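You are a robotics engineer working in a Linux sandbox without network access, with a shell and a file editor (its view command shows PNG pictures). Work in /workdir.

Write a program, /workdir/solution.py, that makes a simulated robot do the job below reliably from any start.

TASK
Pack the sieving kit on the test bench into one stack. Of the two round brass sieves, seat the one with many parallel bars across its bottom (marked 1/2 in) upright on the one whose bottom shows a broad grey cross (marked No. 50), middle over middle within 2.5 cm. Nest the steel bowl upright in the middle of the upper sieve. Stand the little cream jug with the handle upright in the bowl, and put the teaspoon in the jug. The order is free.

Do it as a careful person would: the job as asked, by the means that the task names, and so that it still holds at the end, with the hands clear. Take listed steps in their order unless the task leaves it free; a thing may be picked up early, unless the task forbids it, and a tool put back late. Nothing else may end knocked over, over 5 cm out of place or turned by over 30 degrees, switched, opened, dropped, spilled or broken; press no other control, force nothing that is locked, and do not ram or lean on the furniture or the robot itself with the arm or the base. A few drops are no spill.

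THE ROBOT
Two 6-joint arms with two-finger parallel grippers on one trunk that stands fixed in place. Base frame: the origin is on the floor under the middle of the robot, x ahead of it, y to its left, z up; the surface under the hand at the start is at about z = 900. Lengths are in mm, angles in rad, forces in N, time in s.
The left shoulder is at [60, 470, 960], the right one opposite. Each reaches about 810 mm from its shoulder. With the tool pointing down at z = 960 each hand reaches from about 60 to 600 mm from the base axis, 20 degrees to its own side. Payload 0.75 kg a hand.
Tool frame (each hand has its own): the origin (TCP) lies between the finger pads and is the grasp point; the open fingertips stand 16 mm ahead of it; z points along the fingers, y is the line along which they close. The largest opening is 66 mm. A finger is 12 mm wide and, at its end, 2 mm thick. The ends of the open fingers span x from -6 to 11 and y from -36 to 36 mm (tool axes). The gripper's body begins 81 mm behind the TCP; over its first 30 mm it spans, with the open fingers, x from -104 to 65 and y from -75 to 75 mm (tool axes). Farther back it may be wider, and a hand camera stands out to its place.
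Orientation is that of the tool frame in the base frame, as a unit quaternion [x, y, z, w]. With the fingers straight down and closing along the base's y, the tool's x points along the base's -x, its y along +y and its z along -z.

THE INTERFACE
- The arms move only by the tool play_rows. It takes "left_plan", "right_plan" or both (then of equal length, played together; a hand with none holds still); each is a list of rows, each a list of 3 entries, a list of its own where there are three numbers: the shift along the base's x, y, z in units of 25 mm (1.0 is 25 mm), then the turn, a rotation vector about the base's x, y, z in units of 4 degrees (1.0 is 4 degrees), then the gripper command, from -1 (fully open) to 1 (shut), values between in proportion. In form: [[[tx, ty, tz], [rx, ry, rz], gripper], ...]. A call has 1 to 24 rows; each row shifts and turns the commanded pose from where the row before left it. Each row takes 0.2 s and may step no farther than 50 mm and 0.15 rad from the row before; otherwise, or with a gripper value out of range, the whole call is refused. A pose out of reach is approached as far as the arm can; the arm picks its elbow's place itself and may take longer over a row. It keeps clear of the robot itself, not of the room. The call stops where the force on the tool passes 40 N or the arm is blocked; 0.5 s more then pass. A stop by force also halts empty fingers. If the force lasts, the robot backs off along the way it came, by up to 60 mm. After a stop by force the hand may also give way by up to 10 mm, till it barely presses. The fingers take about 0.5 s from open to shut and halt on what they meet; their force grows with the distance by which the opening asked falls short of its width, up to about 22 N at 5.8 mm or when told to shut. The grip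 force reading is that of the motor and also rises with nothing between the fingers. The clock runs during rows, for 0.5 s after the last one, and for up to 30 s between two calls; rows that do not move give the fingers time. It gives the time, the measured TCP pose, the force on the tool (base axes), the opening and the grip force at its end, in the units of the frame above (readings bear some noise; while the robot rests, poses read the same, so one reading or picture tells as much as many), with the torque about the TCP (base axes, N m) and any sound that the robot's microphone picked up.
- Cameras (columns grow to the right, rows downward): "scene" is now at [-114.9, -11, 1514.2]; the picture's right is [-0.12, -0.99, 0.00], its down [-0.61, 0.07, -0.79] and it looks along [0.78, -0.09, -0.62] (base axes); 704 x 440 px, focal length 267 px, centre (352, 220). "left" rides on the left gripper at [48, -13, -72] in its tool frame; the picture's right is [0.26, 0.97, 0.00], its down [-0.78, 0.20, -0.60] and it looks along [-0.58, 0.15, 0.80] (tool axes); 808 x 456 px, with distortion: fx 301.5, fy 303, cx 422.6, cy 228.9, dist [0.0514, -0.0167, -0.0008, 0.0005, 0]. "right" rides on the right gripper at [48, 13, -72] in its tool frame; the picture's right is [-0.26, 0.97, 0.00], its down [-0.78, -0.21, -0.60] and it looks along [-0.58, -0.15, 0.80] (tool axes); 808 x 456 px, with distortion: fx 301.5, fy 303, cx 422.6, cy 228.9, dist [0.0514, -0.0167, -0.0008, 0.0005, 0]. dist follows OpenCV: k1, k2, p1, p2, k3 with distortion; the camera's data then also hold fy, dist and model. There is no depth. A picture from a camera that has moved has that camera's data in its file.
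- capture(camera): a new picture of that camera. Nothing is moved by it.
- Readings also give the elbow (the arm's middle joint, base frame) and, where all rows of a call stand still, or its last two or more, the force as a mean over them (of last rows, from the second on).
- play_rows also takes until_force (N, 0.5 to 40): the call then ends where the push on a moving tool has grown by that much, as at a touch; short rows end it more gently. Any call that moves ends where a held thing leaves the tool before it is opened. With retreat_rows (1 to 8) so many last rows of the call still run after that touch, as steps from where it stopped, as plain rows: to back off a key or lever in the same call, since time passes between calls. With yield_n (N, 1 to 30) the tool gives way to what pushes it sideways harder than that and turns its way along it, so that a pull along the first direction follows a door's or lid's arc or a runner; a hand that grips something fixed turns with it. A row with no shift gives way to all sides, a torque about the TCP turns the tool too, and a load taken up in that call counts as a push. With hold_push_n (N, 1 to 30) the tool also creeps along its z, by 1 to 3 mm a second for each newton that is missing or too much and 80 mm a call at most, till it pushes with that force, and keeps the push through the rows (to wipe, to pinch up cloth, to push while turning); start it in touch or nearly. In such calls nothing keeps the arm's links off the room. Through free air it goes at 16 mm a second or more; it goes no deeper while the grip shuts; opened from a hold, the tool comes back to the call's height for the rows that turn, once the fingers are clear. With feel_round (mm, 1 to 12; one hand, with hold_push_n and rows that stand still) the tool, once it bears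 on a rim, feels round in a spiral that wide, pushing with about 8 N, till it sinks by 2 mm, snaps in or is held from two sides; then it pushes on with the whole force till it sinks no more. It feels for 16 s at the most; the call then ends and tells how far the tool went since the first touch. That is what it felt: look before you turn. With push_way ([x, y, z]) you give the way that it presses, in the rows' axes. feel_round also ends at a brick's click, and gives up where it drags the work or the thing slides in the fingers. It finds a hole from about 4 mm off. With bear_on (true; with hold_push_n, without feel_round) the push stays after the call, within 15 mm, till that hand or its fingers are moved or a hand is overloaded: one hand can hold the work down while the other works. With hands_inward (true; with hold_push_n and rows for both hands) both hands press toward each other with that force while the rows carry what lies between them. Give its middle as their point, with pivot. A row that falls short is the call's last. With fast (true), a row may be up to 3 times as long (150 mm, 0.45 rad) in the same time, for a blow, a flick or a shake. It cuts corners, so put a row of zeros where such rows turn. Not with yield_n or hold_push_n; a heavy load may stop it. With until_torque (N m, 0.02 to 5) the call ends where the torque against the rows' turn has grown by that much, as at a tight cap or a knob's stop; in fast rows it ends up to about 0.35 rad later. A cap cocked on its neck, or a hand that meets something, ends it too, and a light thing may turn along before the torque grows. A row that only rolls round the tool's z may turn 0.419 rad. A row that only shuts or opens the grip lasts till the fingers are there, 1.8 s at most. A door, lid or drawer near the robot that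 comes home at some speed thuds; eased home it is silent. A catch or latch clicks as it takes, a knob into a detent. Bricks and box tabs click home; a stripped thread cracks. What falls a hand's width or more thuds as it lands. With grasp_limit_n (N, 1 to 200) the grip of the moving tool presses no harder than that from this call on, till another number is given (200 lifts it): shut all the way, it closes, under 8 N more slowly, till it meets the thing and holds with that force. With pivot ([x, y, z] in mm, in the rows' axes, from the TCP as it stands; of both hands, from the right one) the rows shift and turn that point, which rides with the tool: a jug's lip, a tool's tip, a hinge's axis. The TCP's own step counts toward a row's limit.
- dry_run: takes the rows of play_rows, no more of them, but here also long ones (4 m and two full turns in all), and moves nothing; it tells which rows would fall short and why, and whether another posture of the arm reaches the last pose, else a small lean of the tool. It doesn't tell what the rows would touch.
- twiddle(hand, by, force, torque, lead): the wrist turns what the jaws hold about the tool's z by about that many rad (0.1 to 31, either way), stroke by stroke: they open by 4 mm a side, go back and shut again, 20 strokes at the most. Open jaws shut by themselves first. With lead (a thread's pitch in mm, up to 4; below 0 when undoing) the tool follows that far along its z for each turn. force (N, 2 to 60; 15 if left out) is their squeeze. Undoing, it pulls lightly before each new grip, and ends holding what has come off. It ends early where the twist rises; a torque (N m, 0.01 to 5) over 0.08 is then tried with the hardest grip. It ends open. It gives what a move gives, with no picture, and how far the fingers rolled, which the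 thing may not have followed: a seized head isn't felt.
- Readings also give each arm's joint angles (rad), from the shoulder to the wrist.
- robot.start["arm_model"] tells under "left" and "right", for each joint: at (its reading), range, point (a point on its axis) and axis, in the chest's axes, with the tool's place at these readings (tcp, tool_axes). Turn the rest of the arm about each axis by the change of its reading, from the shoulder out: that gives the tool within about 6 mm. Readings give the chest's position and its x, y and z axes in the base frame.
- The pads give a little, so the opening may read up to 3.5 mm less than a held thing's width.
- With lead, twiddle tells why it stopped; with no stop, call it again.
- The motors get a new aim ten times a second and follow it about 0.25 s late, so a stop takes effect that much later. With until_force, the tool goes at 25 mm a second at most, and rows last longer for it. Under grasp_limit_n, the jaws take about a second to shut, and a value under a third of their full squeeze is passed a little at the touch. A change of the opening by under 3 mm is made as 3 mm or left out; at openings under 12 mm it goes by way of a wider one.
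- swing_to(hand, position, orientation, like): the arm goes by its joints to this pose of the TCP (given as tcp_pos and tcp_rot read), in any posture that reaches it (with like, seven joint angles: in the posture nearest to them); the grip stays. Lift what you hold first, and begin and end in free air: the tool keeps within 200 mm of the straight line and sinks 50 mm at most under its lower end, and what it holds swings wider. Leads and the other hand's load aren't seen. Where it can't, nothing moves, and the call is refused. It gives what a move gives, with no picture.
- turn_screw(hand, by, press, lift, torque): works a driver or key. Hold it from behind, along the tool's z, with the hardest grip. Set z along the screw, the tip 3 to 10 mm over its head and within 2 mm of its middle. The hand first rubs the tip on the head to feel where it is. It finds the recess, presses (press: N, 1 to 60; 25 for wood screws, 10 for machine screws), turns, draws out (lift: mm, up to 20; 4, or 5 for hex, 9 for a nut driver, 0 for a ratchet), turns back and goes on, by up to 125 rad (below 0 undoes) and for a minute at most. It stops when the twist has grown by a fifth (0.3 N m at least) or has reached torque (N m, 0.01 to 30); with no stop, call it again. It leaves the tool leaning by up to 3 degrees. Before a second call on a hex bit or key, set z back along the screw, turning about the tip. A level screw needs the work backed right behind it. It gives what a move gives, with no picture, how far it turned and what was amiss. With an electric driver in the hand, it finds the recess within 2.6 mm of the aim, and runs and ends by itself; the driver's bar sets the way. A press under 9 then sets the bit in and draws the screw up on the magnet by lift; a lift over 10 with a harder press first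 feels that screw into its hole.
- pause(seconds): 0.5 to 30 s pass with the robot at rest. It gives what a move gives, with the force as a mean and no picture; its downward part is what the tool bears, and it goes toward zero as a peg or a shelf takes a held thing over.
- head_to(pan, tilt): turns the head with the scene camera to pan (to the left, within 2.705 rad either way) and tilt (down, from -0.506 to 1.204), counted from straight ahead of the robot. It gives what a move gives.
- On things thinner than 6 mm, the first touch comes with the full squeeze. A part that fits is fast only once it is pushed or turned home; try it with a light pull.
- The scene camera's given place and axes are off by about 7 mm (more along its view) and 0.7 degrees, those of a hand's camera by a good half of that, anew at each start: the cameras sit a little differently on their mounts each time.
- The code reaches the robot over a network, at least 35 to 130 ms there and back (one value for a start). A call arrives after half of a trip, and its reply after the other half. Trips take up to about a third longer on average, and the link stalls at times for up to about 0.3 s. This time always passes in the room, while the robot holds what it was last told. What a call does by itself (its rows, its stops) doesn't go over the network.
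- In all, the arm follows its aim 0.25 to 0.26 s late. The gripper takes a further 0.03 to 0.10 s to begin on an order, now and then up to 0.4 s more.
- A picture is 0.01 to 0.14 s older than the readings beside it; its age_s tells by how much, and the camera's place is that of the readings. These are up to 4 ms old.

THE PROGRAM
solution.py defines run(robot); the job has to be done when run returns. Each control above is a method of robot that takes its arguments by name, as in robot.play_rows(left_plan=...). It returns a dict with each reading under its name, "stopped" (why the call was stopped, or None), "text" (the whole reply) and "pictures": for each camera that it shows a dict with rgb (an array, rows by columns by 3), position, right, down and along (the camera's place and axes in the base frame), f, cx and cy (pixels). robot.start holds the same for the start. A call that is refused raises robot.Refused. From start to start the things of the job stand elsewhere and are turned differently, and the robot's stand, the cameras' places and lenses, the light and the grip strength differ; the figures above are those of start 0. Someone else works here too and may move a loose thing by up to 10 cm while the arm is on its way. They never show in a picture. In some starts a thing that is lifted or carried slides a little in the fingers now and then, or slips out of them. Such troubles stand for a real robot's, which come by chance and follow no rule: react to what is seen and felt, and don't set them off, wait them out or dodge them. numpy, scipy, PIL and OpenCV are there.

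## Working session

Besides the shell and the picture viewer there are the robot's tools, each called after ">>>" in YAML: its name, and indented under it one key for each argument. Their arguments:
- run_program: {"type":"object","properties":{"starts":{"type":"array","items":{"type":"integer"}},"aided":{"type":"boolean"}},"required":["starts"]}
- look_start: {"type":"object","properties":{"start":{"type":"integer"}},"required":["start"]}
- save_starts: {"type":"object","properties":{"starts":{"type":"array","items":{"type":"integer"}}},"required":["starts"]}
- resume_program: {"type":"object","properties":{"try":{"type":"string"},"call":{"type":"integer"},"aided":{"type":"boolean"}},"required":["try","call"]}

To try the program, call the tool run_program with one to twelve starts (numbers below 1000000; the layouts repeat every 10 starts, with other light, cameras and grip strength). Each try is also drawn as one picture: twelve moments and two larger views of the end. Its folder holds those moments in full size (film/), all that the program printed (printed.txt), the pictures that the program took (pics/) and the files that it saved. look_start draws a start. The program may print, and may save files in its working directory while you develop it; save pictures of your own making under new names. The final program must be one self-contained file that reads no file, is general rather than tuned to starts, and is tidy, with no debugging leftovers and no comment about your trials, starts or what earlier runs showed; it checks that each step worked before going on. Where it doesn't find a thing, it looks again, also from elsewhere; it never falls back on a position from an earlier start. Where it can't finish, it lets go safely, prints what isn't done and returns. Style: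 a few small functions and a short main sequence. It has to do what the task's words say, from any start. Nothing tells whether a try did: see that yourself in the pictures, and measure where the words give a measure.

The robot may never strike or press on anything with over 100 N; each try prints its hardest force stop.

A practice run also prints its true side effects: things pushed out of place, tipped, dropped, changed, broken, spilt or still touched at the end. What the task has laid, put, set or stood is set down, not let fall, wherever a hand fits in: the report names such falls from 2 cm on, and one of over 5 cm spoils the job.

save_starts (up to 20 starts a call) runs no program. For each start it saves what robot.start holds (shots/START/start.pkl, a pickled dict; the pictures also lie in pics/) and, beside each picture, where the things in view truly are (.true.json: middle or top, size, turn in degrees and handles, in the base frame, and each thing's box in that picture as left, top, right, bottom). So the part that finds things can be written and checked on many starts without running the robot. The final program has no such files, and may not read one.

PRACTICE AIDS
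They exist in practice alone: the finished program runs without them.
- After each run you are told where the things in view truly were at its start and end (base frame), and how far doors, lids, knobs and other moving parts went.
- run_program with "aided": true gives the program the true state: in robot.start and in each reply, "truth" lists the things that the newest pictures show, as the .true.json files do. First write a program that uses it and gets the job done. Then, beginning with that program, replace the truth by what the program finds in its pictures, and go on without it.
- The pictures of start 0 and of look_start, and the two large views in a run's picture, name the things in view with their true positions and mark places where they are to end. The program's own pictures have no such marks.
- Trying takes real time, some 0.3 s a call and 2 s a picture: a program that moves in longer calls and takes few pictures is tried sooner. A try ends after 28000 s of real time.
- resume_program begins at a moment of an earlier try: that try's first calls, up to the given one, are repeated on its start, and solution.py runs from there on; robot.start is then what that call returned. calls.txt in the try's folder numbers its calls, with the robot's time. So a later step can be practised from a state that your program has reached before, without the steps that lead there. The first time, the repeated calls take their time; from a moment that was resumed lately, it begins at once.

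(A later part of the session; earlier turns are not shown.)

>>> run_program:
  starts: [240,242,243,244,245,247]
  aided: true

```text
start 240: the program ran to its end; ended at 626 s after 449 calls; force stops 0; side effects: none; picture: runs/076_start240/film.png
truly, at the start (base frame, mm): test sieve middle [447.0, 255.0, 926.0], turned 179.0 degrees; test sieve middle [450.0, 13.0, 926.0], turned 0.0 degrees; weighing bowl middle [445.0, -297.0, 930.0], turned 0.0 degrees; creamer jug middle [412.0, -200.0, 937.0], turned 0.0 degrees; teaspoon middle [410.0, -115.0, 907.0], turned 0.0 degrees; pan of damp stone middle [410.0, 490.0, 952.0], turned -87.0 degrees; pan of damp stone middle [410.0, 490.0, 917.0], turned -90.0 degrees; tin of asphalt binder middle [410.0, 660.0, 927.0], turned 0.0 degrees; sample cup middle [560.0, 490.0, 955.0], turned 0.0 degrees; sample oven power switch middle [506.0, 715.0, 957.0], turned to -12.0 degrees (shut -12.0, open 12.0); asphalt core middle [410.0, 770.0, 931.0], turned 0.0 degrees; bench balance tare key middle [549.0, -405.0, 938.0], slid to -0.0 (shut 0.0, open 3.0); gauge plunger middle [655.0, -50.0, 1093.0], slid to -0.0 (shut 0.0, open 75.0); sample oven door middle [495.0, 823.0, 1137.0], turned to 0.0 degrees (shut 0.0, open 110.0); hot plate dial middle [584.0, 235.0, 939.0], turned to 0.0 degrees (shut 0.0, open 140.0)
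truly, at the end (base frame, mm): test sieve middle [449.0, 12.0, 978.0], turned 142.0 degrees; test sieve middle [450.0, 13.0, 926.0], turned 0.0 degrees; weighing bowl middle [446.0, 17.0, 986.0], turned 5.0 degrees; creamer jug middle [451.0, 23.0, 997.0], turned 19.0 degrees; teaspoon middle [448.0, 34.0, 1027.0], turned -140.0 degrees; pan of damp stone middle [410.0, 490.0, 952.0], turned -87.0 degrees; pan of damp stone middle [410.0, 490.0, 917.0], turned -90.0 degrees; tin of asphalt binder middle [410.0, 660.0, 927.0], turned 0.0 degrees; sample cup middle [560.0, 490.0, 955.0], turned 0.0 degrees; bench balance tare key middle [549.0, -405.0, 938.0], slid to -0.0 (shut 0.0, open 3.0); asphalt core middle [410.0, 770.0, 931.0], turned 0.0 degrees; sample oven door middle [495.0, 823.0, 1137.0], turned to 0.0 degrees (shut 0.0, open 110.0)
truly, parts that move: sample oven power switch turns from -12 (shut) to 12 (open) degrees: -12 at the start, -12 to -12 on the way, -12 at the end; bench balance tare key slides from 0 (shut) to 3 (open) mm: -0 at the start, -0 to -0 on the way, -0 at the end; gauge plunger slides from 0 (shut) to 75 (open) mm: -0 at the start, -0 to -0 on the way, -0 at the end; sample oven door turns from 0 (shut) to 110 (open) degrees: 0 at the start, 0 to 0 on the way, 0 at the end; hot plate dial turns from 0 (shut) to 140 (open) degrees: 0 at the start, 0 to 0 on the way, 0 at the end; bags drawer slides from 0 (shut) to 368 (open) mm: 0 at the start, 0 to 0 on the way, 0 at the end; discs drawer slides from 0 (shut) to 368 (open) mm: 0 at the start, 0 to 0 on the way, 0 at the end
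['#125 the teaspoon is not to be seen', '#159 ng left the tool; the commanded pose is now the measured one', '#187 the teaspoon is not to be seen', '#245 the teaspoon is not to be seen', '#293 the teaspoon is not to be seen', '#316 the teaspoon is not to be seen', '#337 the teaspoon is not to be seen', '#357 the teaspoon is not to be seen', '#361 the jug would not take the thing', '#403 the teaspoon is not to be seen', '#423 the teaspoon is not to be seen']

start 242: the program ran to its end; ended at 582 s after 405 calls; force stops 1, the hardest at 47 N; side effects: none; picture: runs/076_start242/film.png
truly, at the start (base frame, mm): test sieve middle [480.0, 210.0, 926.0], turned 0.0 degrees; test sieve middle [442.0, -18.0, 926.0], turned -85.0 degrees; weighing bowl middle [438.0, -396.0, 930.0], turned 172.0 degrees; creamer jug middle [394.0, -242.0, 937.0], turned 98.0 degrees; teaspoon middle [460.0, -165.0, 907.0], turned 0.0 degrees; pan of damp stone middle [460.0, 440.0, 952.0], turned -87.0 degrees; pan of damp stone middle [460.0, 440.0, 917.0], turned -90.0 degrees; tin of asphalt binder middle [460.0, 610.0, 927.0], turned 0.0 degrees; asphalt core middle [460.0, 720.0, 931.0], turned 0.0 degrees; sample cup middle [610.0, 440.0, 955.0], turned 0.0 degrees; sample oven power switch middle [556.0, 665.0, 957.0], turned to -12.0 degrees (shut -12.0, open 12.0); sample oven door middle [545.0, 773.0, 1137.0], turned to 0.0 degrees (shut 0.0, open 110.0); bench balance tare key middle [599.0, -455.0, 938.0], slid to -0.0 (shut 0.0, open 3.0); gauge plunger middle [705.0, -100.0, 1093.0], slid to -0.0 (shut 0.0, open 75.0)
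truly, at the end (base frame, mm): test sieve middle [443.0, -22.0, 978.0], turned -5.0 degrees; test sieve middle [442.0, -18.0, 926.0], turned -85.0 degrees; weighing bowl middle [443.0, -19.0, 986.0], turned -142.0 degrees; creamer jug middle [445.0, -27.0, 997.0], turned -95.0 degrees; teaspoon middle [460.0, -165.0, 907.0], turned 0.0 degrees; pan of damp stone middle [461.0, 440.0, 952.0], turned -87.0 degrees; pan of damp stone middle [460.0, 440.0, 917.0], turned -90.0 degrees; tin of asphalt binder middle [460.0, 610.0, 927.0], turned 0.0 degrees; bench balance tare key middle [599.0, -455.0, 938.0], slid to -0.0 (shut 0.0, open 3.0); sample cup middle [610.0, 440.0, 955.0], turned 0.0 degrees; sample oven door middle [545.0, 773.0, 1137.0], turned to 0.0 degrees (shut 0.0, open 110.0)
truly, parts that move: sample oven power switch turns from -12 (shut) to 12 (open) degrees: -12 at the start, -12 to -12 on the way, -12 at the end; sample oven door turns from 0 (shut) to 110 (open) degrees: 0 at the start, 0 to 0 on the way, 0 at the end; bench balance tare key slides from 0 (shut) to 3 (open) mm: -0 at the start, -0 to -0 on the way, -0 at the end; gauge plunger slides from 0 (shut) to 75 (open) mm: -0 at the start, -0 to -0 on the way, -0 at the end; hot plate dial turns from 0 (shut) to 140 (open) degrees: 0 at the start, 0 to 0 on the way, 0 at the end; bags drawer slides from 0 (shut) to 368 (open) mm: 0 at the start, 0 to 0 on the way, 0 at the end
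['#55 the fingers missed the bowl', '#113 ng left the tool; the commanded pose is now the measured one', '#192 the teaspoon is not to be seen', '#216 the teaspoon is not to be seen', '#240 the teaspoon is not to be seen', '#261 the teaspoon is not to be seen', '#284 the teaspoon is not to be seen', '#308 the teaspoon is not to be seen', '#329 the teaspoon is not to be seen', '#350  after the stop); the commanded pose is now the measured one', '#374 the teaspoon is not to be seen', '#399 the teaspoon is not to be seen']

start 243: the program ran to its end; ended at 341 s after 246 calls; force stops 0; side effects: none; picture: runs/076_start243/film.png
truly, at the start (base frame, mm): test sieve middle [451.0, 265.0, 926.0], turned -89.0 degrees; test sieve middle [401.0, 28.0, 926.0], turned 98.0 degrees; weighing bowl middle [445.0, -297.0, 930.0], turned 0.0 degrees; creamer jug middle [412.0, -200.0, 937.0], turned 0.0 degrees; teaspoon middle [427.0, -114.0, 907.0], turned -2.0 degrees; gauge plunger middle [655.0, -50.0, 1093.0], slid to -0.0 (shut 0.0, open 75.0); hot plate dial middle [584.0, 235.0, 939.0], turned to 0.0 degrees (shut 0.0, open 140.0)
truly, at the end (base frame, mm): test sieve middle [399.0, 22.0, 978.0], turned -99.0 degrees; test sieve middle [401.0, 28.0, 926.0], turned 98.0 degrees; weighing bowl middle [399.0, 26.0, 986.0], turned 32.0 degrees; creamer jug middle [414.0, 23.0, 997.0], turned -27.0 degrees; teaspoon middle [411.0, 50.0, 1029.0], turned -103.0 degrees; pan of damp stone middle [410.0, 490.0, 952.0], turned -87.0 degrees; pan of damp stone middle [410.0, 490.0, 917.0], turned -90.0 degrees; tin of asphalt binder middle [410.0, 660.0, 927.0], turned 0.0 degrees; sample cup middle [560.0, 490.0, 955.0], turned 0.0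 degrees; bench balance tare key middle [549.0, -405.0, 938.0], slid to -0.0 (shut 0.0, open 3.0); asphalt core middle [410.0, 770.0, 931.0], turned 0.0 degrees; sample oven door middle [495.0, 823.0, 1137.0], turned to 0.0 degrees (shut 0.0, open 110.0)
truly, parts that move: gauge plunger slides from 0 (shut) to 75 (open) mm: -0 at the start, -0 to -0 on the way, -0 at the end; hot plate dial turns from 0 (shut) to 140 (open) degrees: 0 at the start, 0 to 0 on the way, 0 at the end; sample oven power switch turns from -12 (shut) to 12 (open) degrees: -12 at the start, -12 to -12 on the way, -12 at the end; sample oven door turns from 0 (shut) to 110 (open) degrees: 0 at the start, 0 to 0 on the way, 0 at the end; bench balance tare key slides from 0 (shut) to 3 (open) mm: -0 at the start, -0 to -0 on the way, -0 at the end; bags drawer slides from 0 (shut) to 368 (open) mm: 0 at the start, 0 to 0 on the way, 0 at the end; discs drawer slides from 0 (shut) to 368 (open) mm: 0 at the start, 0 to 0 on the way, 0 at the end
['#22 ng left the tool; the commanded pose is now the measured one', '#108 the jug is not to be seen', '#220 the teaspoon is not to be seen']

start 244: the program ran to its end; ended at 417 s after 312 calls; force stops 0; side effects: none; picture: runs/076_start244/film.png
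truly, at the start (base frame, mm): test sieve middle [530.0, 260.0, 926.0], turned 0.0 degrees; test sieve middle [496.0, 23.0, 926.0], turned -87.0 degrees; weighing bowl middle [545.0, -297.0, 930.0], turned 0.0 degrees; creamer jug middle [512.0, -200.0, 937.0], turned 0.0 degrees; teaspoon middle [469.0, -138.0, 907.0], turned 180.0 degrees; pan of damp stone middle [510.0, 490.0, 952.0], turned -87.0 degrees; pan of damp stone middle [510.0, 490.0, 917.0], turned -90.0 degrees; tin of asphalt binder middle [510.0, 660.0, 927.0], turned 0.0 degrees; sample cup middle [660.0, 490.0, 955.0], turned 0.0 degrees; asphalt core middle [510.0, 770.0, 931.0], turned 0.0 degrees; sample oven power switch middle [606.0, 715.0, 957.0], turned to -12.0 degrees (shut -12.0, open 12.0)
truly, at the end (base frame, mm): test sieve middle [490.0, 26.0, 978.0], turned -28.0 degrees; test sieve middle [496.0, 23.0, 926.0], turned -87.0 degrees; weighing bowl middle [496.0, 30.0, 986.0], turned 5.0 degrees; creamer jug middle [503.0, 35.0, 997.0], turned 16.0 degrees; teaspoon middle [502.0, 47.0, 1024.0], turned -153.0 degrees; pan of damp stone middle [510.0, 490.0, 952.0], turned -87.0 degrees; pan of damp stone middle [510.0, 490.0, 917.0], turned -90.0 degrees; tin of asphalt binder middle [510.0, 660.0, 927.0], turned 0.0 degrees
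truly, parts that move: sample oven power switch turns from -12 (shut) to 12 (open) degrees: -12 at the start, -12 to -12 on the way, -12 at the end; bench balance tare key slides from 0 (shut) to 3 (open) mm: -0 at the start, -0 to -0 on the way, -0 at the end; hot plate dial turns from 0 (shut) to 140 (open) degrees: 0 at the start, 0 to 0 on the way, 0 at the end; gauge plunger slides from 0 (shut) to 75 (open) mm: -0 at the start, -0 to -0 on the way, -0 at the end; bags drawer slides from 0 (shut) to 368 (open) mm: 0 at the start, 0 to 0 on the way, 0 at the end; discs drawer slides from 0 (shut) to 368 (open) mm: 0 at the start, 0 to 0 on the way, 0 at the end
['#186 the teaspoon is not to be seen', '#204 the teaspoon is not to be seen', '#223 the teaspoon is not to be seen', '#244 the teaspoon is not to be seen', '#249 the jug would not take the thing']

start 245: the program ran to its end; ended at 290 s after 212 calls; force stops 0; side effects: none; picture: runs/076_start245/film.png
truly, at the start (base frame, mm): test sieve middle [427.0, 200.0, 926.0], turned -90.0 degrees; test sieve middle [423.0, -19.0, 926.0], turned -89.0 degrees; weighing bowl middle [388.0, -403.0, 930.0], turned 41.0 degrees; creamer jug middle [412.0, -250.0, 937.0], turned 0.0 degrees; teaspoon middle [445.0, -174.0, 907.0], turned 171.0 degrees; pan of damp stone middle [410.0, 440.0, 952.0], turned -87.0 degrees; pan of damp stone middle [410.0, 440.0, 917.0], turned -90.0 degrees; tin of asphalt binder middle [410.0, 610.0, 927.0], turned 0.0 degrees; sample cup middle [560.0, 440.0, 955.0], turned 0.0 degrees; sample oven power switch middle [506.0, 665.0, 957.0], turned to -12.0 degrees (shut -12.0, open 12.0); asphalt core middle [410.0, 720.0, 931.0], turned 0.0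 degrees; sample oven door middle [495.0, 773.0, 1137.0], turned to 0.0 degrees (shut 0.0, open 110.0); bench balance tare key middle [549.0, -455.0, 938.0], slid to -0.0 (shut 0.0, open 3.0); gauge plunger middle [655.0, -100.0, 1093.0], slid to -0.0 (shut 0.0, open 75.0); bench balance middle [660.0, -390.0, 929.0], turned -90.0 degrees
truly, at the end (base frame, mm): test sieve middle [423.0, -24.0, 978.0], turned -131.0 degrees; test sieve middle [423.0, -19.0, 926.0], turned -89.0 degrees; weighing bowl middle [418.0, -18.0, 986.0], turned 95.0 degrees; creamer jug middle [427.0, -12.0, 997.0], turned 21.0 degrees; teaspoon middle [424.0, 5.0, 1030.0], turned -112.0 degrees; pan of damp stone middle [410.0, 440.0, 952.0], turned -87.0 degrees; pan of damp stone middle [410.0, 440.0, 917.0], turned -90.0 degrees; tin of asphalt binder middle [410.0, 610.0, 927.0], turned 0.0 degrees; sample cup middle [560.0, 440.0, 955.0], turned 0.0 degrees; sample oven power switch middle [506.0, 665.0, 957.0], turned to -12.0 degrees (shut -12.0, open 12.0); sample oven door middle [495.0, 773.0, 1137.0], turned to 0.0 degrees (shut 0.0, open 110.0); bench balance tare key middle [549.0, -455.0, 938.0], slid to -0.0 (shut 0.0, open 3.0)
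truly, parts that move: sample oven power switch turns from -12 (shut) to 12 (open) degrees: -12 at the start, -12 to -12 on the way, -12 at the end; sample oven door turns from 0 (shut) to 110 (open) degrees: 0 at the start, 0 to 0 on the way, 0 at the end; bench balance tare key slides from 0 (shut) to 3 (open) mm: -0 at the start, -0 to -0 on the way, -0 at the end; gauge plunger slides from 0 (shut) to 75 (open) mm: -0 at the start, -0 to -0 on the way, -0 at the end; hot plate dial turns from 0 (shut) to 140 (open) degrees: 0 at the start, 0 to 0 on the way, 0 at the end; bags drawer slides from 0 (shut) to 368 (open) mm: 0 at the start, 0 to 0 on the way, 0 at the end; discs drawer slides from 0 (shut) to 368 (open) mm: 0 at the start, 0 to 0 on the way, 0 at the end
['#183 the teaspoon is not to be seen']

start 247: the program ran to its end; ended at 399 s after 319 calls; force stops 0; side effects: none; picture: runs/076_start247/film.png
truly, at the start (base frame, mm): test sieve middle [455.0, 266.0, 926.0], turned 178.0 degrees; test sieve middle [484.0, 40.0, 926.0], turned 89.0 degrees; weighing bowl middle [452.0, -395.0, 930.0], turned 92.0 degrees; creamer jug middle [465.0, -216.0, 937.0], turned 4.0 degrees; teaspoon middle [460.0, -115.0, 907.0], turned 0.0 degrees; pan of damp stone middle [460.0, 490.0, 952.0], turned -87.0 degrees; pan of damp stone middle [460.0, 490.0, 917.0], turned -90.0 degrees; tin of asphalt binder middle [460.0, 660.0, 927.0], turned 0.0 degrees; sample cup middle [610.0, 490.0, 955.0], turned 0.0 degrees; asphalt core middle [460.0, 770.0, 931.0], turned 0.0 degrees; sample oven door middle [545.0, 823.0, 1137.0], turned to 0.0 degrees (shut 0.0, open 110.0); bench balance tare key middle [599.0, -405.0, 938.0],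 slid to -0.0 (shut 0.0, open 3.0)
truly, at the end (base frame, mm): test sieve middle [481.0, 37.0, 978.0], turned 144.0 degrees; test sieve middle [484.0, 40.0, 926.0], turned 89.0 degrees; weighing bowl middle [487.0, 39.0, 986.0], turned 106.0 degrees; creamer jug middle [496.0, 43.0, 997.0], turned 21.0 degrees; teaspoon middle [460.0, -115.0, 907.0], turned 0.0 degrees; pan of damp stone middle [460.0, 490.0, 952.0], turned -87.0 degrees; pan of damp stone middle [460.0, 490.0, 917.0], turned -90.0 degrees; tin of asphalt binder middle [460.0, 660.0, 927.0], turned 0.0 degrees; asphalt core middle [700.0, -690.0, 1351.0], turned -70.0 degrees; bench balance tare key middle [599.0, -405.0, 938.0], slid to -0.0 (shut 0.0, open 3.0); sample cup middle [610.0, 490.0, 955.0], turned 0.0 degrees; asphalt core middle [460.0, 770.0, 931.0], turned 0.0 degrees; bench balance middle [710.0, -340.0, 929.0], turned -90.0 degrees
truly, parts that move: sample oven door turns from 0 (shut) to 110 (open) degrees: 0 at the start, 0 to 0 on the way, 0 at the end; bench balance tare key slides from 0 (shut) to 3 (open) mm: -0 at the start, -0 to -0 on the way, -0 at the end; sample oven power switch turns from -12 (shut) to 12 (open) degrees: -12 at the start, -12 to -12 on the way, -12 at the end; gauge plunger slides from 0 (shut) to 75 (open) mm: -0 at the start, -0 to -0 on the way, -0 at the end; hot plate dial turns from 0 (shut) to 140 (open) degrees: 0 at the start, 0 to 0 on the way, 0 at the end; bags drawer slides from 0 (shut) to 368 (open) mm: 0 at the start, 0 to 0 on the way, 0 at the end
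['#19 the fingers missed the 1/2 in sieve', '#148 the teaspoon is not to be seen', '#173  arm was blocked; the commanded pose is now the measured one', '#194  arm was blocked; the commanded pose is now the measured one', '#211 the jug is not to be seen', '#213  arm was blocked; the commanded pose is now the measured one', '#229 the jug is not to be seen', '#246 the jug is not to be seen', '#263 the jug is not to be seen', '#280 the jug is not to be seen', '#297 the jug is not to be seen', '#314 the jug is not to be seen']
```

```bash
cd /workdir; cat solution.py; wc -l dev/sol.py dev/sol_v11.py; cat dev/seg.sh
```

```text
import sys; sys.path.insert(0,'/workdir/dev')
import spy, sol
sol.FIRST = 0
def run(robot):
    spy.run(robot)
  952 dev/sol.py
  913 dev/sol_v11.py
 1865 total
#!/bin/bash
# seg.sh run from to
awk -v a=$2 -v b=$3 '/^ #[0-9]/{n=substr($1,2)+0} n>=a&&n<=b' /workdir/runs/$1/notes.txt | grep -vE "\.scan|^ *scan |Looking|Lifting" | cut -c1-165 | sed 's/lean \[0 0 0\] //; s/  */ /g; s/\[ /[/g; s/ *$//; s/find //; s/'"'"'//g'
```

```bash
cd /workdir; sed -n 1,520p dev/sol.py
```

```text
"""Packs the sieving kit into one stack: spoon in jug, sieve on sieve, bowl in sieve, jug in bowl.

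Each round begins with a look over the bench and does the first step that is still open.
Things are found by matching their outlines to the edges in a picture: roughly with the head's camera, then
closely with the camera of the hand that takes them. The head and the free hand watch each setting down.
A pose is a thing's foot (x, y, z), its lean (about x, about y) and its heading, in mm and rad.
"""
import copy
import itertools
from collections import namedtuple
from contextlib import suppress

import cv2
import numpy as np
from scipy.spatial.transform import Rotation as Rot

BENCH = 900.0
UP = np.array([0.0, 0.0, 1.0])
DOWN = Rot.from_quat([0, 1, 0, 0])
REACH = 570.0  # comfortable distance from shoulder to wrist
WRIST = 200.0  # from wrist to TCP
RETREAT = 75.0  # how far a hand rises after letting go
EMPTY = 0.5  # shut fingers read less than this
FIRST = 3
RNG = np.random.default_rng(0)


class Setback(Exception):
    """A step did not work and has to begin again with a new look."""


# Geometry

def heading(angle):
    return np.stack([np.cos(angle), np.sin(angle), 0 * angle], -1)


def bearing(vector):
    return np.arctan2(vector[1], vector[0])


def wrapped(angle):
    return (angle + np.pi) % (2 * np.pi) - np.pi


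def apart(a, b):
    return np.linalg.norm(a[..., :2] - b[..., :2], axis=-1)


def upright(foot, way=0.0):
    return np.r_[foot[:3], 0, 0, way]


def raised(poses, height):
    return poses + upright(height * UP)


def leaning(poses):
    return Rot.from_rotvec(poses[..., 3:] * [1, 1, 0])


def attitude(poses):
    return leaning(poses) * Rot.from_rotvec(poses[..., 5:] * UP)


def posed(feet, turns):
    ways = 2 * np.arctan2(turns.as_quat()[..., 2:3], turns.as_quat()[..., 3:])
    return np.concatenate([feet, (turns * Rot.from_rotvec(-ways * UP)).as_rotvec()[..., :2], wrapped(ways)], -1)


def placed(points, poses):
    return points @ attitude(poses).as_matrix().transpose(0, 2, 1) + poses[:, None, :3]


def tool(yaw, tilt=0.0, lean=0.0):
    """Fingers down, closing across yaw, tilted forward along yaw and leant to its left."""
    return Rot.from_euler('ZXY', [yaw, lean, -tilt]) * DOWN


def grid(pose, across, rises=(0,), leans=(0,), ways=(0,)):
    return pose + np.stack(np.meshgrid(across, across, rises, leans, leans, ways), -1).reshape(-1, 6)


# Pictures and outlines

def sample(image, pixels):
    flat = pixels.astype(np.float32).reshape(len(pixels), -1, 2)
    parts = [cv2.remap(image, flat[k:k + 30000], None, cv2.INTER_LINEAR) for k in range(0, len(flat), 30000)]
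    return np.concatenate(parts).reshape(pixels.shape[:-1] + image.shape[2:])


def camera(picture):
    axes = np.array([picture['right'], picture['down'], picture['along']], float).T
    return np.array(picture['position'], float), axes


class View:
    """A picture with its camera, and the direction of its edges from coarse to fine."""

    def __init__(self, picture, eye, axes, blurs, hidden=()):
        self.rgb, self.eye, self.axes, self.blurs, self.hidden = picture['rgb'], eye, axes, blurs, hidden
        self.focal = np.array([picture['f'], picture.get('fy', picture['f'])])
        self.centre = np.array([picture['cx'], picture['cy']])
        self.bend = picture.get('dist', (0, 0))[:2]
        self.tone = cv2.GaussianBlur(np.sqrt(self.rgb.astype(np.float32) / 255), (0, 0), 0.7)
        self.trace(self.tone)

    def trace(self, image):
        gx, gy = cv2.Sobel(image, -1, 1, 0) / 8, cv2.Sobel(image, -1, 0, 1) / 8
        field = np.dstack([(gx * gx - gy * gy).sum(2), (2 * gx * gy).sum(2)])
        field /= (gx * gx + gy * gy).sum(2, keepdims=True) + 0.02 ** 2
        for points in self.hidden:
            cv2.fillConvexPoly(field, cv2.convexHull(self.pixels(points).astype(np.int32)), (0, 0))
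        coarse, medium, fine, stripes = (cv2.GaussianBlur(field, (0, 0), blur) for blur in self.blurs)
        self.edges = [coarse - stripes, medium - stripes, fine]

    def since(self, earlier):
        """This view with only the edges that an earlier one from nearly the same place lacks."""
        greys = [cv2.cvtColor(view.rgb, cv2.COLOR_RGB2GRAY) for view in (self, earlier)]
        flow = cv2.calcOpticalFlowFarneback(*greys, None, 0.5, 3, 41, 3, 5, 1.1, 0)
        view = copy.copy(self)
        view.trace(self.tone - sample(earlier.tone, flow + np.dstack(np.indices(greys[0].shape)[::-1])))
        return view

    def pixels(self, points):
        local = (points - self.eye) @ self.axes
        flat = local[..., :2] / np.maximum(local[..., 2:], 1)
        r2 = np.minimum((flat * flat).sum(-1, keepdims=True), 3)
        return flat * (1 + self.bend[0] * r2 + self.bend[1] * r2 * r2) * self.focal + self.centre

    def beside(self, points, place):
        """How far the points lie from the line of sight to a place."""
        return np.linalg.norm(np.cross(points - place, place - self.eye), axis=-1) / np.linalg.norm(place - self.eye)

    def along(self, lines, level):
        """For each piece of the lines, how clearly an edge runs along it (-1 to 1)."""
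        uv = self.pixels(lines)
        du, dv = np.moveaxis(np.diff(uv, axis=-2), -1, 0)
        edge = sample(self.edges[level], (uv[..., 1:, :] + uv[..., :-1, :]) / 2)
        return (edge[..., 0] * (dv * dv - du * du) - edge[..., 1] * 2 * du * dv) / (du * du + dv * dv + 1e-6)


def head_view(robot):
    picture = robot.capture(camera='scene')['pictures']['scene']
    return View(picture, *camera(picture), (2, 1.2, 0.7, 8))


class Vessel:
    """A round thing, given by its radius over its height; its outline is the rim, two flanks and the foot.

    Flanks and foot count by the given weight, and more where they are seen from the side.
    The level is the foot's height in the finished stack.
    """
    swivel = 0

    def __init__(self, name, profile, flanks, level, wall=0):
        z, r = np.array(profile, float).T
        self.name, self.flanks, self.level, self.wall = name, flanks, level, wall
        self.height, self.rim, self.radius = z[-1], r[-1], r.max()
        self.z = np.linspace(0, self.height, 11)
        self.r = np.interp(self.z, z, r)
        self.slope = np.gradient(self.r, self.z)

    def match(self, view, poses, level):
        turn = leaning(poses).as_matrix()
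        eye = np.einsum('nji,nj->ni', turn, view.eye - poses[:, :3])
        near, distance = np.arctan2(eye[:, 1:2], eye[:, :1]), np.hypot(eye[:, :1], eye[:, 1:2])
        graze = (self.r + self.slope * (eye[:, 2:] - self.z)) / distance
        half = np.arccos(np.clip(graze, -1, 1))
        sides = self.flanks + np.maximum(2.4 - 6 * np.abs(eye[:, 2:] - self.height) / distance, 0)
        flank = (np.abs(graze[:, 1:]) < 1) * sides * self.height / self.rim
        curves = [(near + half, self.r, self.z, flank), (near - half, self.r, self.z, flank)]
        total = weight = 0
        for angle, r, z, share in curves + self.ends(near, half, eye[:, 2:], sides):
            points = heading(angle) * np.reshape(r, (-1, 1)) + UP * np.reshape(z, (-1, 1))
            total = total + (view.along(points @ turn.transpose(0, 2, 1) + poses[:, None, :3], level) * share).sum(1)
            weight = weight + share.sum(1)
        return total / weight

    def ends(self, near, half, eye_level, sides):
        rim = (near + np.linspace(-np.pi, np.pi, 49), self.rim - self.wall, self.height, np.ones((1, 48)))
        foot = (near + half[:, :1] * np.linspace(-1, 1, 17), self.r[0], 0, half[:, :1] * sides * np.ones(16))
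        lip = (near + np.pi * np.linspace(0.5, 1.5, 25), self.rim, self.height, np.ones((1, 24)))
        return [rim, foot, lip] if self.wall else [rim, foot]


class Fallen(Vessel):
    """A vessel on its side. Its pose is that of the bench under its middle, headed like its mouth."""
    swivel = 0.1

    def match(self, view, poses, level):
        mouths = heading(poses[:, 5])
        feet = poses[:, :3] + self.radius * UP - self.height / 2 * mouths
        facing = ((view.eye - feet) * mouths).sum(1) > self.height  # an open end has more edges to prove
        return super().match(view, np.c_[feet, np.pi / 2 * np.cross(UP, mouths)], level) + 0.1 * facing

    def ends(self, near, half, eye_level, sides):
        top, bottom = (near + turn + np.linspace(-1.3, 1.3, 13) for turn in (0, np.pi))
        inside, under, each = eye_level > self.height, eye_level < 0, np.full(12, 2.0)
        return [(top, self.rim, self.height, ~inside * each), (bottom, self.rim, self.height, inside * each),
                (top, self.rim - self.wall, self.height, 3 * inside * each),
                (top, self.r[0], 0, ~under * each), (bottom, self.r[0], 0, under * each)]


def stroke(start, end, side, count):
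    return np.c_[np.linspace(start, end, count), np.full(count, side), np.full(count, 7)]


def oval(length, width, angles):
    return np.c_[46 + length * np.cos(angles), width * np.sin(angles), np.full(len(angles), 9)]


class Spoon:
    """The teaspoon, or the part of it behind a given point. Lying flat, its foot is under its middle."""
    name, swivel = 'teaspoon', 0.04
    edge = np.array([(19, 2.1, 13), (10, 1.8, 12), (2, 1.8, 10), (-6, 2, 9), (-14, 2.3, 8), (-22, 2.7, 7),
                     (-30, 3.1, 6), (-38, 3.5, 6), (-46, 3.8, 5), (-55, 4.2, 5), (-63, 4.2, 4), (-68, 3.1, 3),
                     (-70, 0, 3)])
    middle, size = np.array([46, 0, 5.5]), np.array([24, 14.5, 5.5])  # of the scoop

    def __init__(self, behind):
        edge = self.edge[self.edge[:, 0] < behind]
        self.handle, self.whole = np.r_[edge, edge[-2::-1] * [1, -1, 1]], behind > self.middle[0]

    def scoop(self, eye):
        ray = (eye - self.middle) / self.size
        across = np.cross(ray, [1, 0, 0])
        axes = [axis / np.linalg.norm(axis) for axis in (np.cross(across, ray), across, ray)]
        return self.middle + self.size * (heading(np.linspace(-2.9, 2.9, 25)) @ axes)

    def match(self, view, poses, level):
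        parts = [self.handle, self.scoop(attitude(poses[0]).inv().apply(view.eye - poses[0, :3]))][:1 + self.whole]
        scores = [view.along(placed(part, poses), level).mean(1) for part in parts]
        return (np.mean(scores, 0) + np.min(scores, 0)) / 2


class LyingSpoon(Spoon):
    """On the bench the handle has the same grey on both sides, which tells it from the wall of a sieve."""

    def match(self, view, poses, level):
        lines = [placed(stroke(-66, 10, side, 8), poses) for side in (12, -12)]
        sides = np.array([sample(view.tone, view.pixels(line)) for line in lines])
        warmth = sides[..., :1] - sides[..., 2:]
        unlike = np.abs(sides[0] - sides[1]) / 2 + 2 * np.abs(warmth[0] - warmth[1]) + np.abs(warmth).mean(0) / 2
        return super().match(view, poses, level) - unlike.mean((1, 2))


CROSS = Vessel('No. 50 sieve', [(0, 100), (52, 100)], flanks=1.5, level=0)
BARS = Vessel('1/2 in sieve', [(0, 100), (52, 100)], flanks=0.7, level=52)
BOWL = Vessel('bowl', [(0, 50), (6, 58), (61, 77.5)], flanks=0.2, level=56)
BARREL = [(0, 26), (4, 28.5), (30, 31.7), (43, 31.5), (75, 27)]
JUG = Vessel('jug', BARREL, flanks=1, level=58, wall=2.5)
FALLEN = Fallen('fallen jug', BARREL, flanks=0.5, level=0, wall=2.5)
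SPOON, STEM, HANDLE, LYING = Spoon(behind=70), Spoon(behind=30), Spoon(behind=-10), LyingSpoon(behind=70)
BROAD, NECK = -40, -2  # where along the spoon the fingers can hold it
PINCH = np.array([[BROAD, 0, 7]])
STACK = [(BARS, CROSS), (BOWL, BARS), (JUG, BOWL)]


# Finding things

def climb(score, start, spread, count=250, rounds=15):
    """Cross-entropy search for the best score(trials, level), from coarse edges to fine ones."""
    best = mean = start
    cov = np.diag(np.square(spread))
    for k in range(rounds):
        trials = RNG.multivariate_normal(mean, cov, count)
        trials[0] = best
        scores = score(trials, 3 * k // rounds)
        elite = trials[np.argsort(-scores)[:count // 10]]
        best, mean, cov = elite[0], elite.mean(0), 0.3 * cov + 0.7 * np.cov(elite.T)
    return best, scores.max()


def peaks(poses, scores, count, distance):
    found = []
    while len(found) < count and len(poses):
        found.append(poses[scores.argmax()])
        keep = np.linalg.norm(poses[:, :3] - found[-1][:3], axis=1) > distance
        poses, scores = poses[keep], scores[keep]
    return found


def promising(score, poses, level):
    scores = np.concatenate([score(poses[k:k + 5000], level) for k in range(0, len(poses), 5000)])
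    return peaks(poses, scores, 8, 10)


def best_fit(score, poses, spread):
    """Tries all the poses, refines the most promising ones and gives the best with its score."""
    return max((climb(score, start, spread) for start in promising(score, poses, 0)), key=lambda fit: fit[1])


def accepted(shape, pose, quality, least=0.2):
    if quality < least:
        raise Setback(f'the {shape.name} is not to be seen')
    return pose


def penalty(doubt):
    return 0.1 * np.tanh(doubt[:, :2].sum(1) / 20) + 0.005 * doubt[:, 2:].sum(1)


def find(views, shape, guess, reach, stray=15, rise=8, lean=0.05, ways=(0,), least=0.2):
    """The pose within reach of the guess that fits the views best; stray, rise and lean are the guess's doubt."""
    def score(poses, level):
        doubt = np.square((poses - guess)[:, :5] / [stray, stray, rise, lean, lean])
        return np.mean([shape.match(view, poses, level) for view in views], 0) - penalty(doubt)

    rises = [-1.5 * rise, 0, 1.5 * rise] if rise > 5 else [0]
    leans = [-1.5 * lean, 0, 1.5 * lean] if lean > 0.05 else [0]
    poses = grid(guess, np.arange(-reach, reach + 1, 4 if len(leans) == 1 else 6), rises, leans, ways)
    return accepted(shape, *best_fit(score, poses, [5, 5, rise, lean, lean, shape.swivel]), least)


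def bench_places(step, where, margin):
    poses = grid(upright(BENCH * UP), np.arange(-515, 610, step))
    poses = poses[(poses[:, 0] > 300) & (poses[:, 1] < 390)]
    for shape, pose in where.items():
        poses = poses[apart(poses, pose) > shape.radius + margin]
    return poses


def stack_places(middle, level, play=30):
    poses = grid(upright(np.r_[middle[:2], BENCH + level]), np.arange(-play, play + 1, 5))
    return poses[apart(poses, middle) < play + 1]


def scan(view, shape, places):
    """The best of these places for the shape, with its score; those toward the bench's crowded back count less."""
    starts = promising(lambda poses, level: shape.match(view, poses, level), places, 1)
    poses = np.concatenate([grid(start, np.arange(-4, 5)) for start in starts])
    rays = poses - upright(view.eye)  # it may look a little nearer or farther than it is
    scores = np.max([shape.match(view, poses + share * rays, 2) for share in (-0.03, -0.015, 0, 0.015)], 0)
    best = np.argmax(scores - poses[:, 0] / 2000)
    return poses[best], scores[best]


def floor_contrast(view, sieve):
    """How much the sieve's bottom varies in broad patches: much for the cross or the bowl, little for bare bars."""
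    floor = grid(upright(4 * UP), np.arange(-96, 97, 2))[:, :3].reshape(97, 97, 3)
    ray = view.eye - sieve[:3] - floor
    seen = (apart(floor, UP) < 88) & (apart(floor + ray * 48 / ray[..., 2:], UP) < 90)
    grey = np.log(sample(view.rgb, view.pixels(floor + sieve[:3])).mean(-1) + 5.0)
    broad = cv2.GaussianBlur(grey * seen, (0, 0), 3.5) / (cv2.GaussianBlur(1.0 * seen, (0, 0), 3.5) + 1e-6)
    return broad[seen].std()


def handle_way(view, jug):
    """The direction in which a loop of the jug's own colour stands out from it, else one in which the jug hides it."""
    body = np.median(sample(view.rgb, view.pixels(jug[:3] + 45 * UP + 10 * heading(np.arange(7.0)))), 0)
    change = np.log((view.rgb + 8.0) / (body + 8))
    cream = np.exp(-(np.minimum(change.mean(2), 0) / 0.45) ** 2 - ((change[..., 0] - change[..., 2]) / 0.15) ** 2)
    loop = np.array([(38, 0, 60), (45, 0, 60), (51, 0, 55), (54, 0, 46), (54, 0, 36), (53, 0, 26), (46, 0, 20)])
    poses = grid(upright(jug), [0], ways=np.radians(np.arange(0, 360, 5)))
    points = placed(loop, poses)
    seen = sample(cream, view.pixels(points))
    stands_out = (seen - np.maximum(np.roll(seen, 4, 0), np.roll(seen, -4, 0))).clip(0) - 0.2
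    clear = np.min([view.beside(points, jug[:3] + height * UP) for height in (25, 42, 58)], 0) > 38
    return poses[(stands_out * clear).sum(1).argmax(), 5]


def scan_sieves(view):
    """Both sieves with their scores, be they side by side or one on the other."""
    bench = bench_places(5, {}, 0)
    first, upper = scan(view, BARS, bench), scan(view, BARS, raised(bench, BARS.level))
    second = scan(view, CROSS, bench_places(5, {BARS: first[0]}, 85))
    lower = scan(view, CROSS, stack_places(upper[0], 0))
    if upper[1] + lower[1] > first[1] + second[1]:
        return lower, upper
    return sorted([first, second], key=lambda fit: -floor_contrast(view, fit[0]))


def scan_vessels(view):
    """Where the four vessels stand, on the bench or on the stack."""
    where = {shape: accepted(shape, *fit) for shape, fit in zip((CROSS, BARS), scan_sieves(view))}
    filled = where[BARS][2] > BENCH + 1 and floor_contrast(view, where[BARS]) > 0.2
    bowl = scan(view, BOWL, stack_places(where[BARS], BOWL.level))
    jug = scan(view, JUG, stack_places(bowl[0], JUG.level, play=15))  # the bowl's floor leaves it little room
    for shape, nested in ((JUG, jug), (BOWL, bowl)):
        loose = scan(view, shape, bench_places(5, where, shape.radius - 25))
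        where[shape] = accepted(shape, *(nested if filled and nested[1] > max(loose[1] - 0.15, 0.37) else loose))
    where[JUG][5] = handle_way(view, where[JUG])
    return where


def open_places(view, where):
    """Places on the bench that no vessel hides, and that lie no nearer to its edge than the vessels do."""
    places = bench_places(3.5, where, 8)
    for shape, pose in where.items():
        rays = view.eye - places[:, :3]
        places = places[apart(places[:, :3] + rays * (pose[2] + shape.height - BENCH) / rays[:, 2:], pose) > shape.rim]
    return places[places[:, 0] > min(pose[0] - shape.radius for shape, pose in where.items()) - 15]


def scan_spoon(view, where, tried):
    """The likeliest place of the spoon: a line and an oval that are lighter and warmer than the plain bench round them.

    Each earlier try at a place counts against it.
    """
    ground = np.log(cv2.medianBlur(view.rgb, 21) + np.float32(8))
    change = np.log(cv2.GaussianBlur(view.rgb.astype(np.float32), (0, 0), 0.5) + 8) - ground
    warmth = np.clip(cv2.GaussianBlur(change[..., 0] - change[..., 2], (0, 0), 0.7) / 0.15, 0, 1)
    shine = np.clip(change.mean(2) / 0.25, warmth, 1)
    marks = np.clip(-change.mean(2) / 0.4, shine, 1)
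    scoop = np.r_[oval(17, 10, np.linspace(0, 5.65, 10)), stroke(36, 56, 0, 3)]
    around = np.r_[stroke(-66, 10, 13, 8), stroke(-66, 10, -13, 8), stroke(-100, -82, 0, 3),
                   oval(35, 24, np.linspace(-2.2, 2.2, 11))]
    places, found = open_places(view, where), []
    for way in np.radians(np.arange(0, 360, 5)):
        def seen(image, points, poses):
            return sample(image, view.pixels(placed(points, upright(0 * UP, way)[None]) + poses[:, None, :3]))

        line = seen((shine + warmth) / 2, stroke(-66, 18, 0, 12), places).mean(1)
        best = np.argsort(-line)[:1500]
        poses = places[best] + upright(0 * UP, way)
        shade = seen(ground, around, poses)
        plain = -3 * seen(marks, around, poses).mean(1) - np.abs(shade - np.median(shade, 1)[:, None]).mean((1, 2))
        scores = line[best] + seen(shine, scoop, poses).mean(1) + plain + SPOON.match(view, poses, 1)
        scores -= 0.1 * sum(apart(poses, place) < 40 for place in tried)
        found.append((scores.max(), poses[scores.argmax()]))
    return max(found, key=lambda fit: fit[0])[1]


def scan_fallen(view, where):
    """Where the jug lies on its side, clear of the stack; None if it stands."""
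    standing, places = scan(view, JUG, where[JUG][None])[1], bench_places(8, {}, 0)
    if standing > 0.62 or seated(where[JUG], where[BOWL]):
        return None
    places = places[view.beside(places[:, :3] + FALLEN.radius * UP, where[BOWL][:3]) > 105]
    places = np.concatenate([places + upright(0 * UP, way) for way in np.radians(np.arange(0, 360, 15))])
    pose, quality = best_fit(lambda poses, level: FALLEN.match(view, poses, level), places, [5, 5, 0, 0, 0, 0.1])
    return accepted(FALLEN, pose, quality, 0.55) if quality > standing else None


def seated(pose, base):
    return pose[2] > base[2] + 1 and apart(pose, base) < 20


def find_pinched(views, changes, guess):
    """The pose of the held spoon, which may have swung in the pinch; the hand sees its scoop among reflections."""
    def poses(trials):
        turns = attitude(guess) * Rot.from_rotvec(trials[:, 3:])
        return posed(placed(PINCH, guess[None])[0] + trials[:, :3] - turns.apply(PINCH), turns)

    def score(trials, level):
        doubt, tried = np.square(trials / [12, 12, 6, 0.08, 0.3, 0.04]), poses(trials)
        by_hand = STEM.match(changes[1], tried, level) + SPOON.match(views[1], tried, level)
        return SPOON.match(changes[0], tried, level) / 2 + by_hand / 4 - penalty(doubt)

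    trials = np.meshgrid(np.arange(-32, 33, 4), np.arange(-32, 33, 4), [-9, 0, 9], 0, np.arange(-0.8, 0.9, 0.1), 0)
    best, quality = best_fit(score, np.stack(trials, -1).reshape(-1, 6), [4, 4, 6, 0.04, 0.06, 0.04])
    return accepted(SPOON, poses(best[None])[0], quality)


def spoon_stands(changes, jug):
    """Whether a handle that leans out over the jug's rim has come into all the pictures."""
    def score(poses, level):
        return np.min([HANDLE.match(view, poses, level) for view in changes], 0)

    angles = np.array(list(itertools.product(np.arange(0, 6.2, 0.15), (1.1, 1.2, 1.3), np.arange(0, 6.2, 0.785))))
    turns = Rot.from_euler('ZYX', angles)
    feet = jug[:3] + JUG.height * UP - 21 * heading(angles[:, 0]) - turns.apply([-10, 0, 8])
    return best_fit(score, posed(feet, turns), [3, 3, 1, 0.04, 0.04, 0.04])[1] > 0.23


def spoon_shows(view, jug, contrast):
    """Whether a streak crosses the otherwise plain mouth of the jug."""
    jug = find([view], JUG, upright(jug, bearing(jug[:3] - view.eye)), 6, stray=3, rise=3, lean=0.001)
    mouth = grid(upright(JUG.height * UP), np.arange(-20, 21))[:, :3]
    grey = np.log(sample(view.rgb, view.pixels(placed(mouth, jug[None]))).mean(-1) + 8.0).reshape(41, 41)
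    streaks = np.abs(grey[8:] + grey[:-8] - 2 * grey[4:-4]) * (apart(mouth, UP).reshape(41, 41)[4:-4] < 17)
    return streaks.max(0)[6:-6].mean() > contrast


# The arms

class Arm:
    """One arm with its hand camera. Its pictures correct the camera's seat and the tool's read pose (shift, skew)."""
    finger = np.array([(16.1, 42.9, -12.5), (9.8, 33, 14.8), (0, 33, 14.8), (-13.9, 37, -22.5)])
    finger_bulk = np.array([(12, -1, 17), (-2, -1, 17), (20, 12, -12), (26, 60, -45), (-24, 2, -45), (-24, 60, -45)])

    def __init__(self, robot, name, readings):
        self.robot, self.name, self.readings = robot, name, readings
        self.shoulder = np.array([60, 470 if name == 'left' else -470, 960.0])
        self.opening, self.load, self.shift, self.skew = 66, None, np.zeros(3), Rot.identity()
        self.seat, self.finger_edges = np.zeros(3), []
        self.calibrate(robot.start['pictures'][name])

    @property
    def at(self):
        return self.shift + self.readings[self.name + '_tcp_pos']

    @property
    def turn(self):
        return self.skew * Rot.from_quat(self.readings[self.name + '_tcp_rot'])

    @property
    def gap(self):
        return self.readings[self.name + '_finger_gap']

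    @property
    def held(self):
        """The pose of the thing in the fingers."""
        return posed(self.at + self.turn.apply(self.load[0]), self.turn * self.load[1])

    @held.setter
    def held(self, pose):
        self.load = self.turn.inv().apply(pose[:3] - self.at), self.turn.inv() * attitude(pose)

    def hides(self, view, pose):
        wrist = self.at - self.turn.apply(WRIST * UP)
        links = np.r_[np.linspace(self.at, wrist, 9)[2:], np.linspace(wrist, self.readings[self.name + '_elbow'], 9)]
        return view.beside(links, pose[:3] + 40 * UP).min() < 70

    def yaw(self, at, turn):
        """The tool's yaw, counted so that the wrist never rolls through its end stop."""
        out = bearing(at - self.shoulder)
        return out + wrapped(bearing(turn.apply([0, 1, 0])) - np.pi / 2 - out)
```

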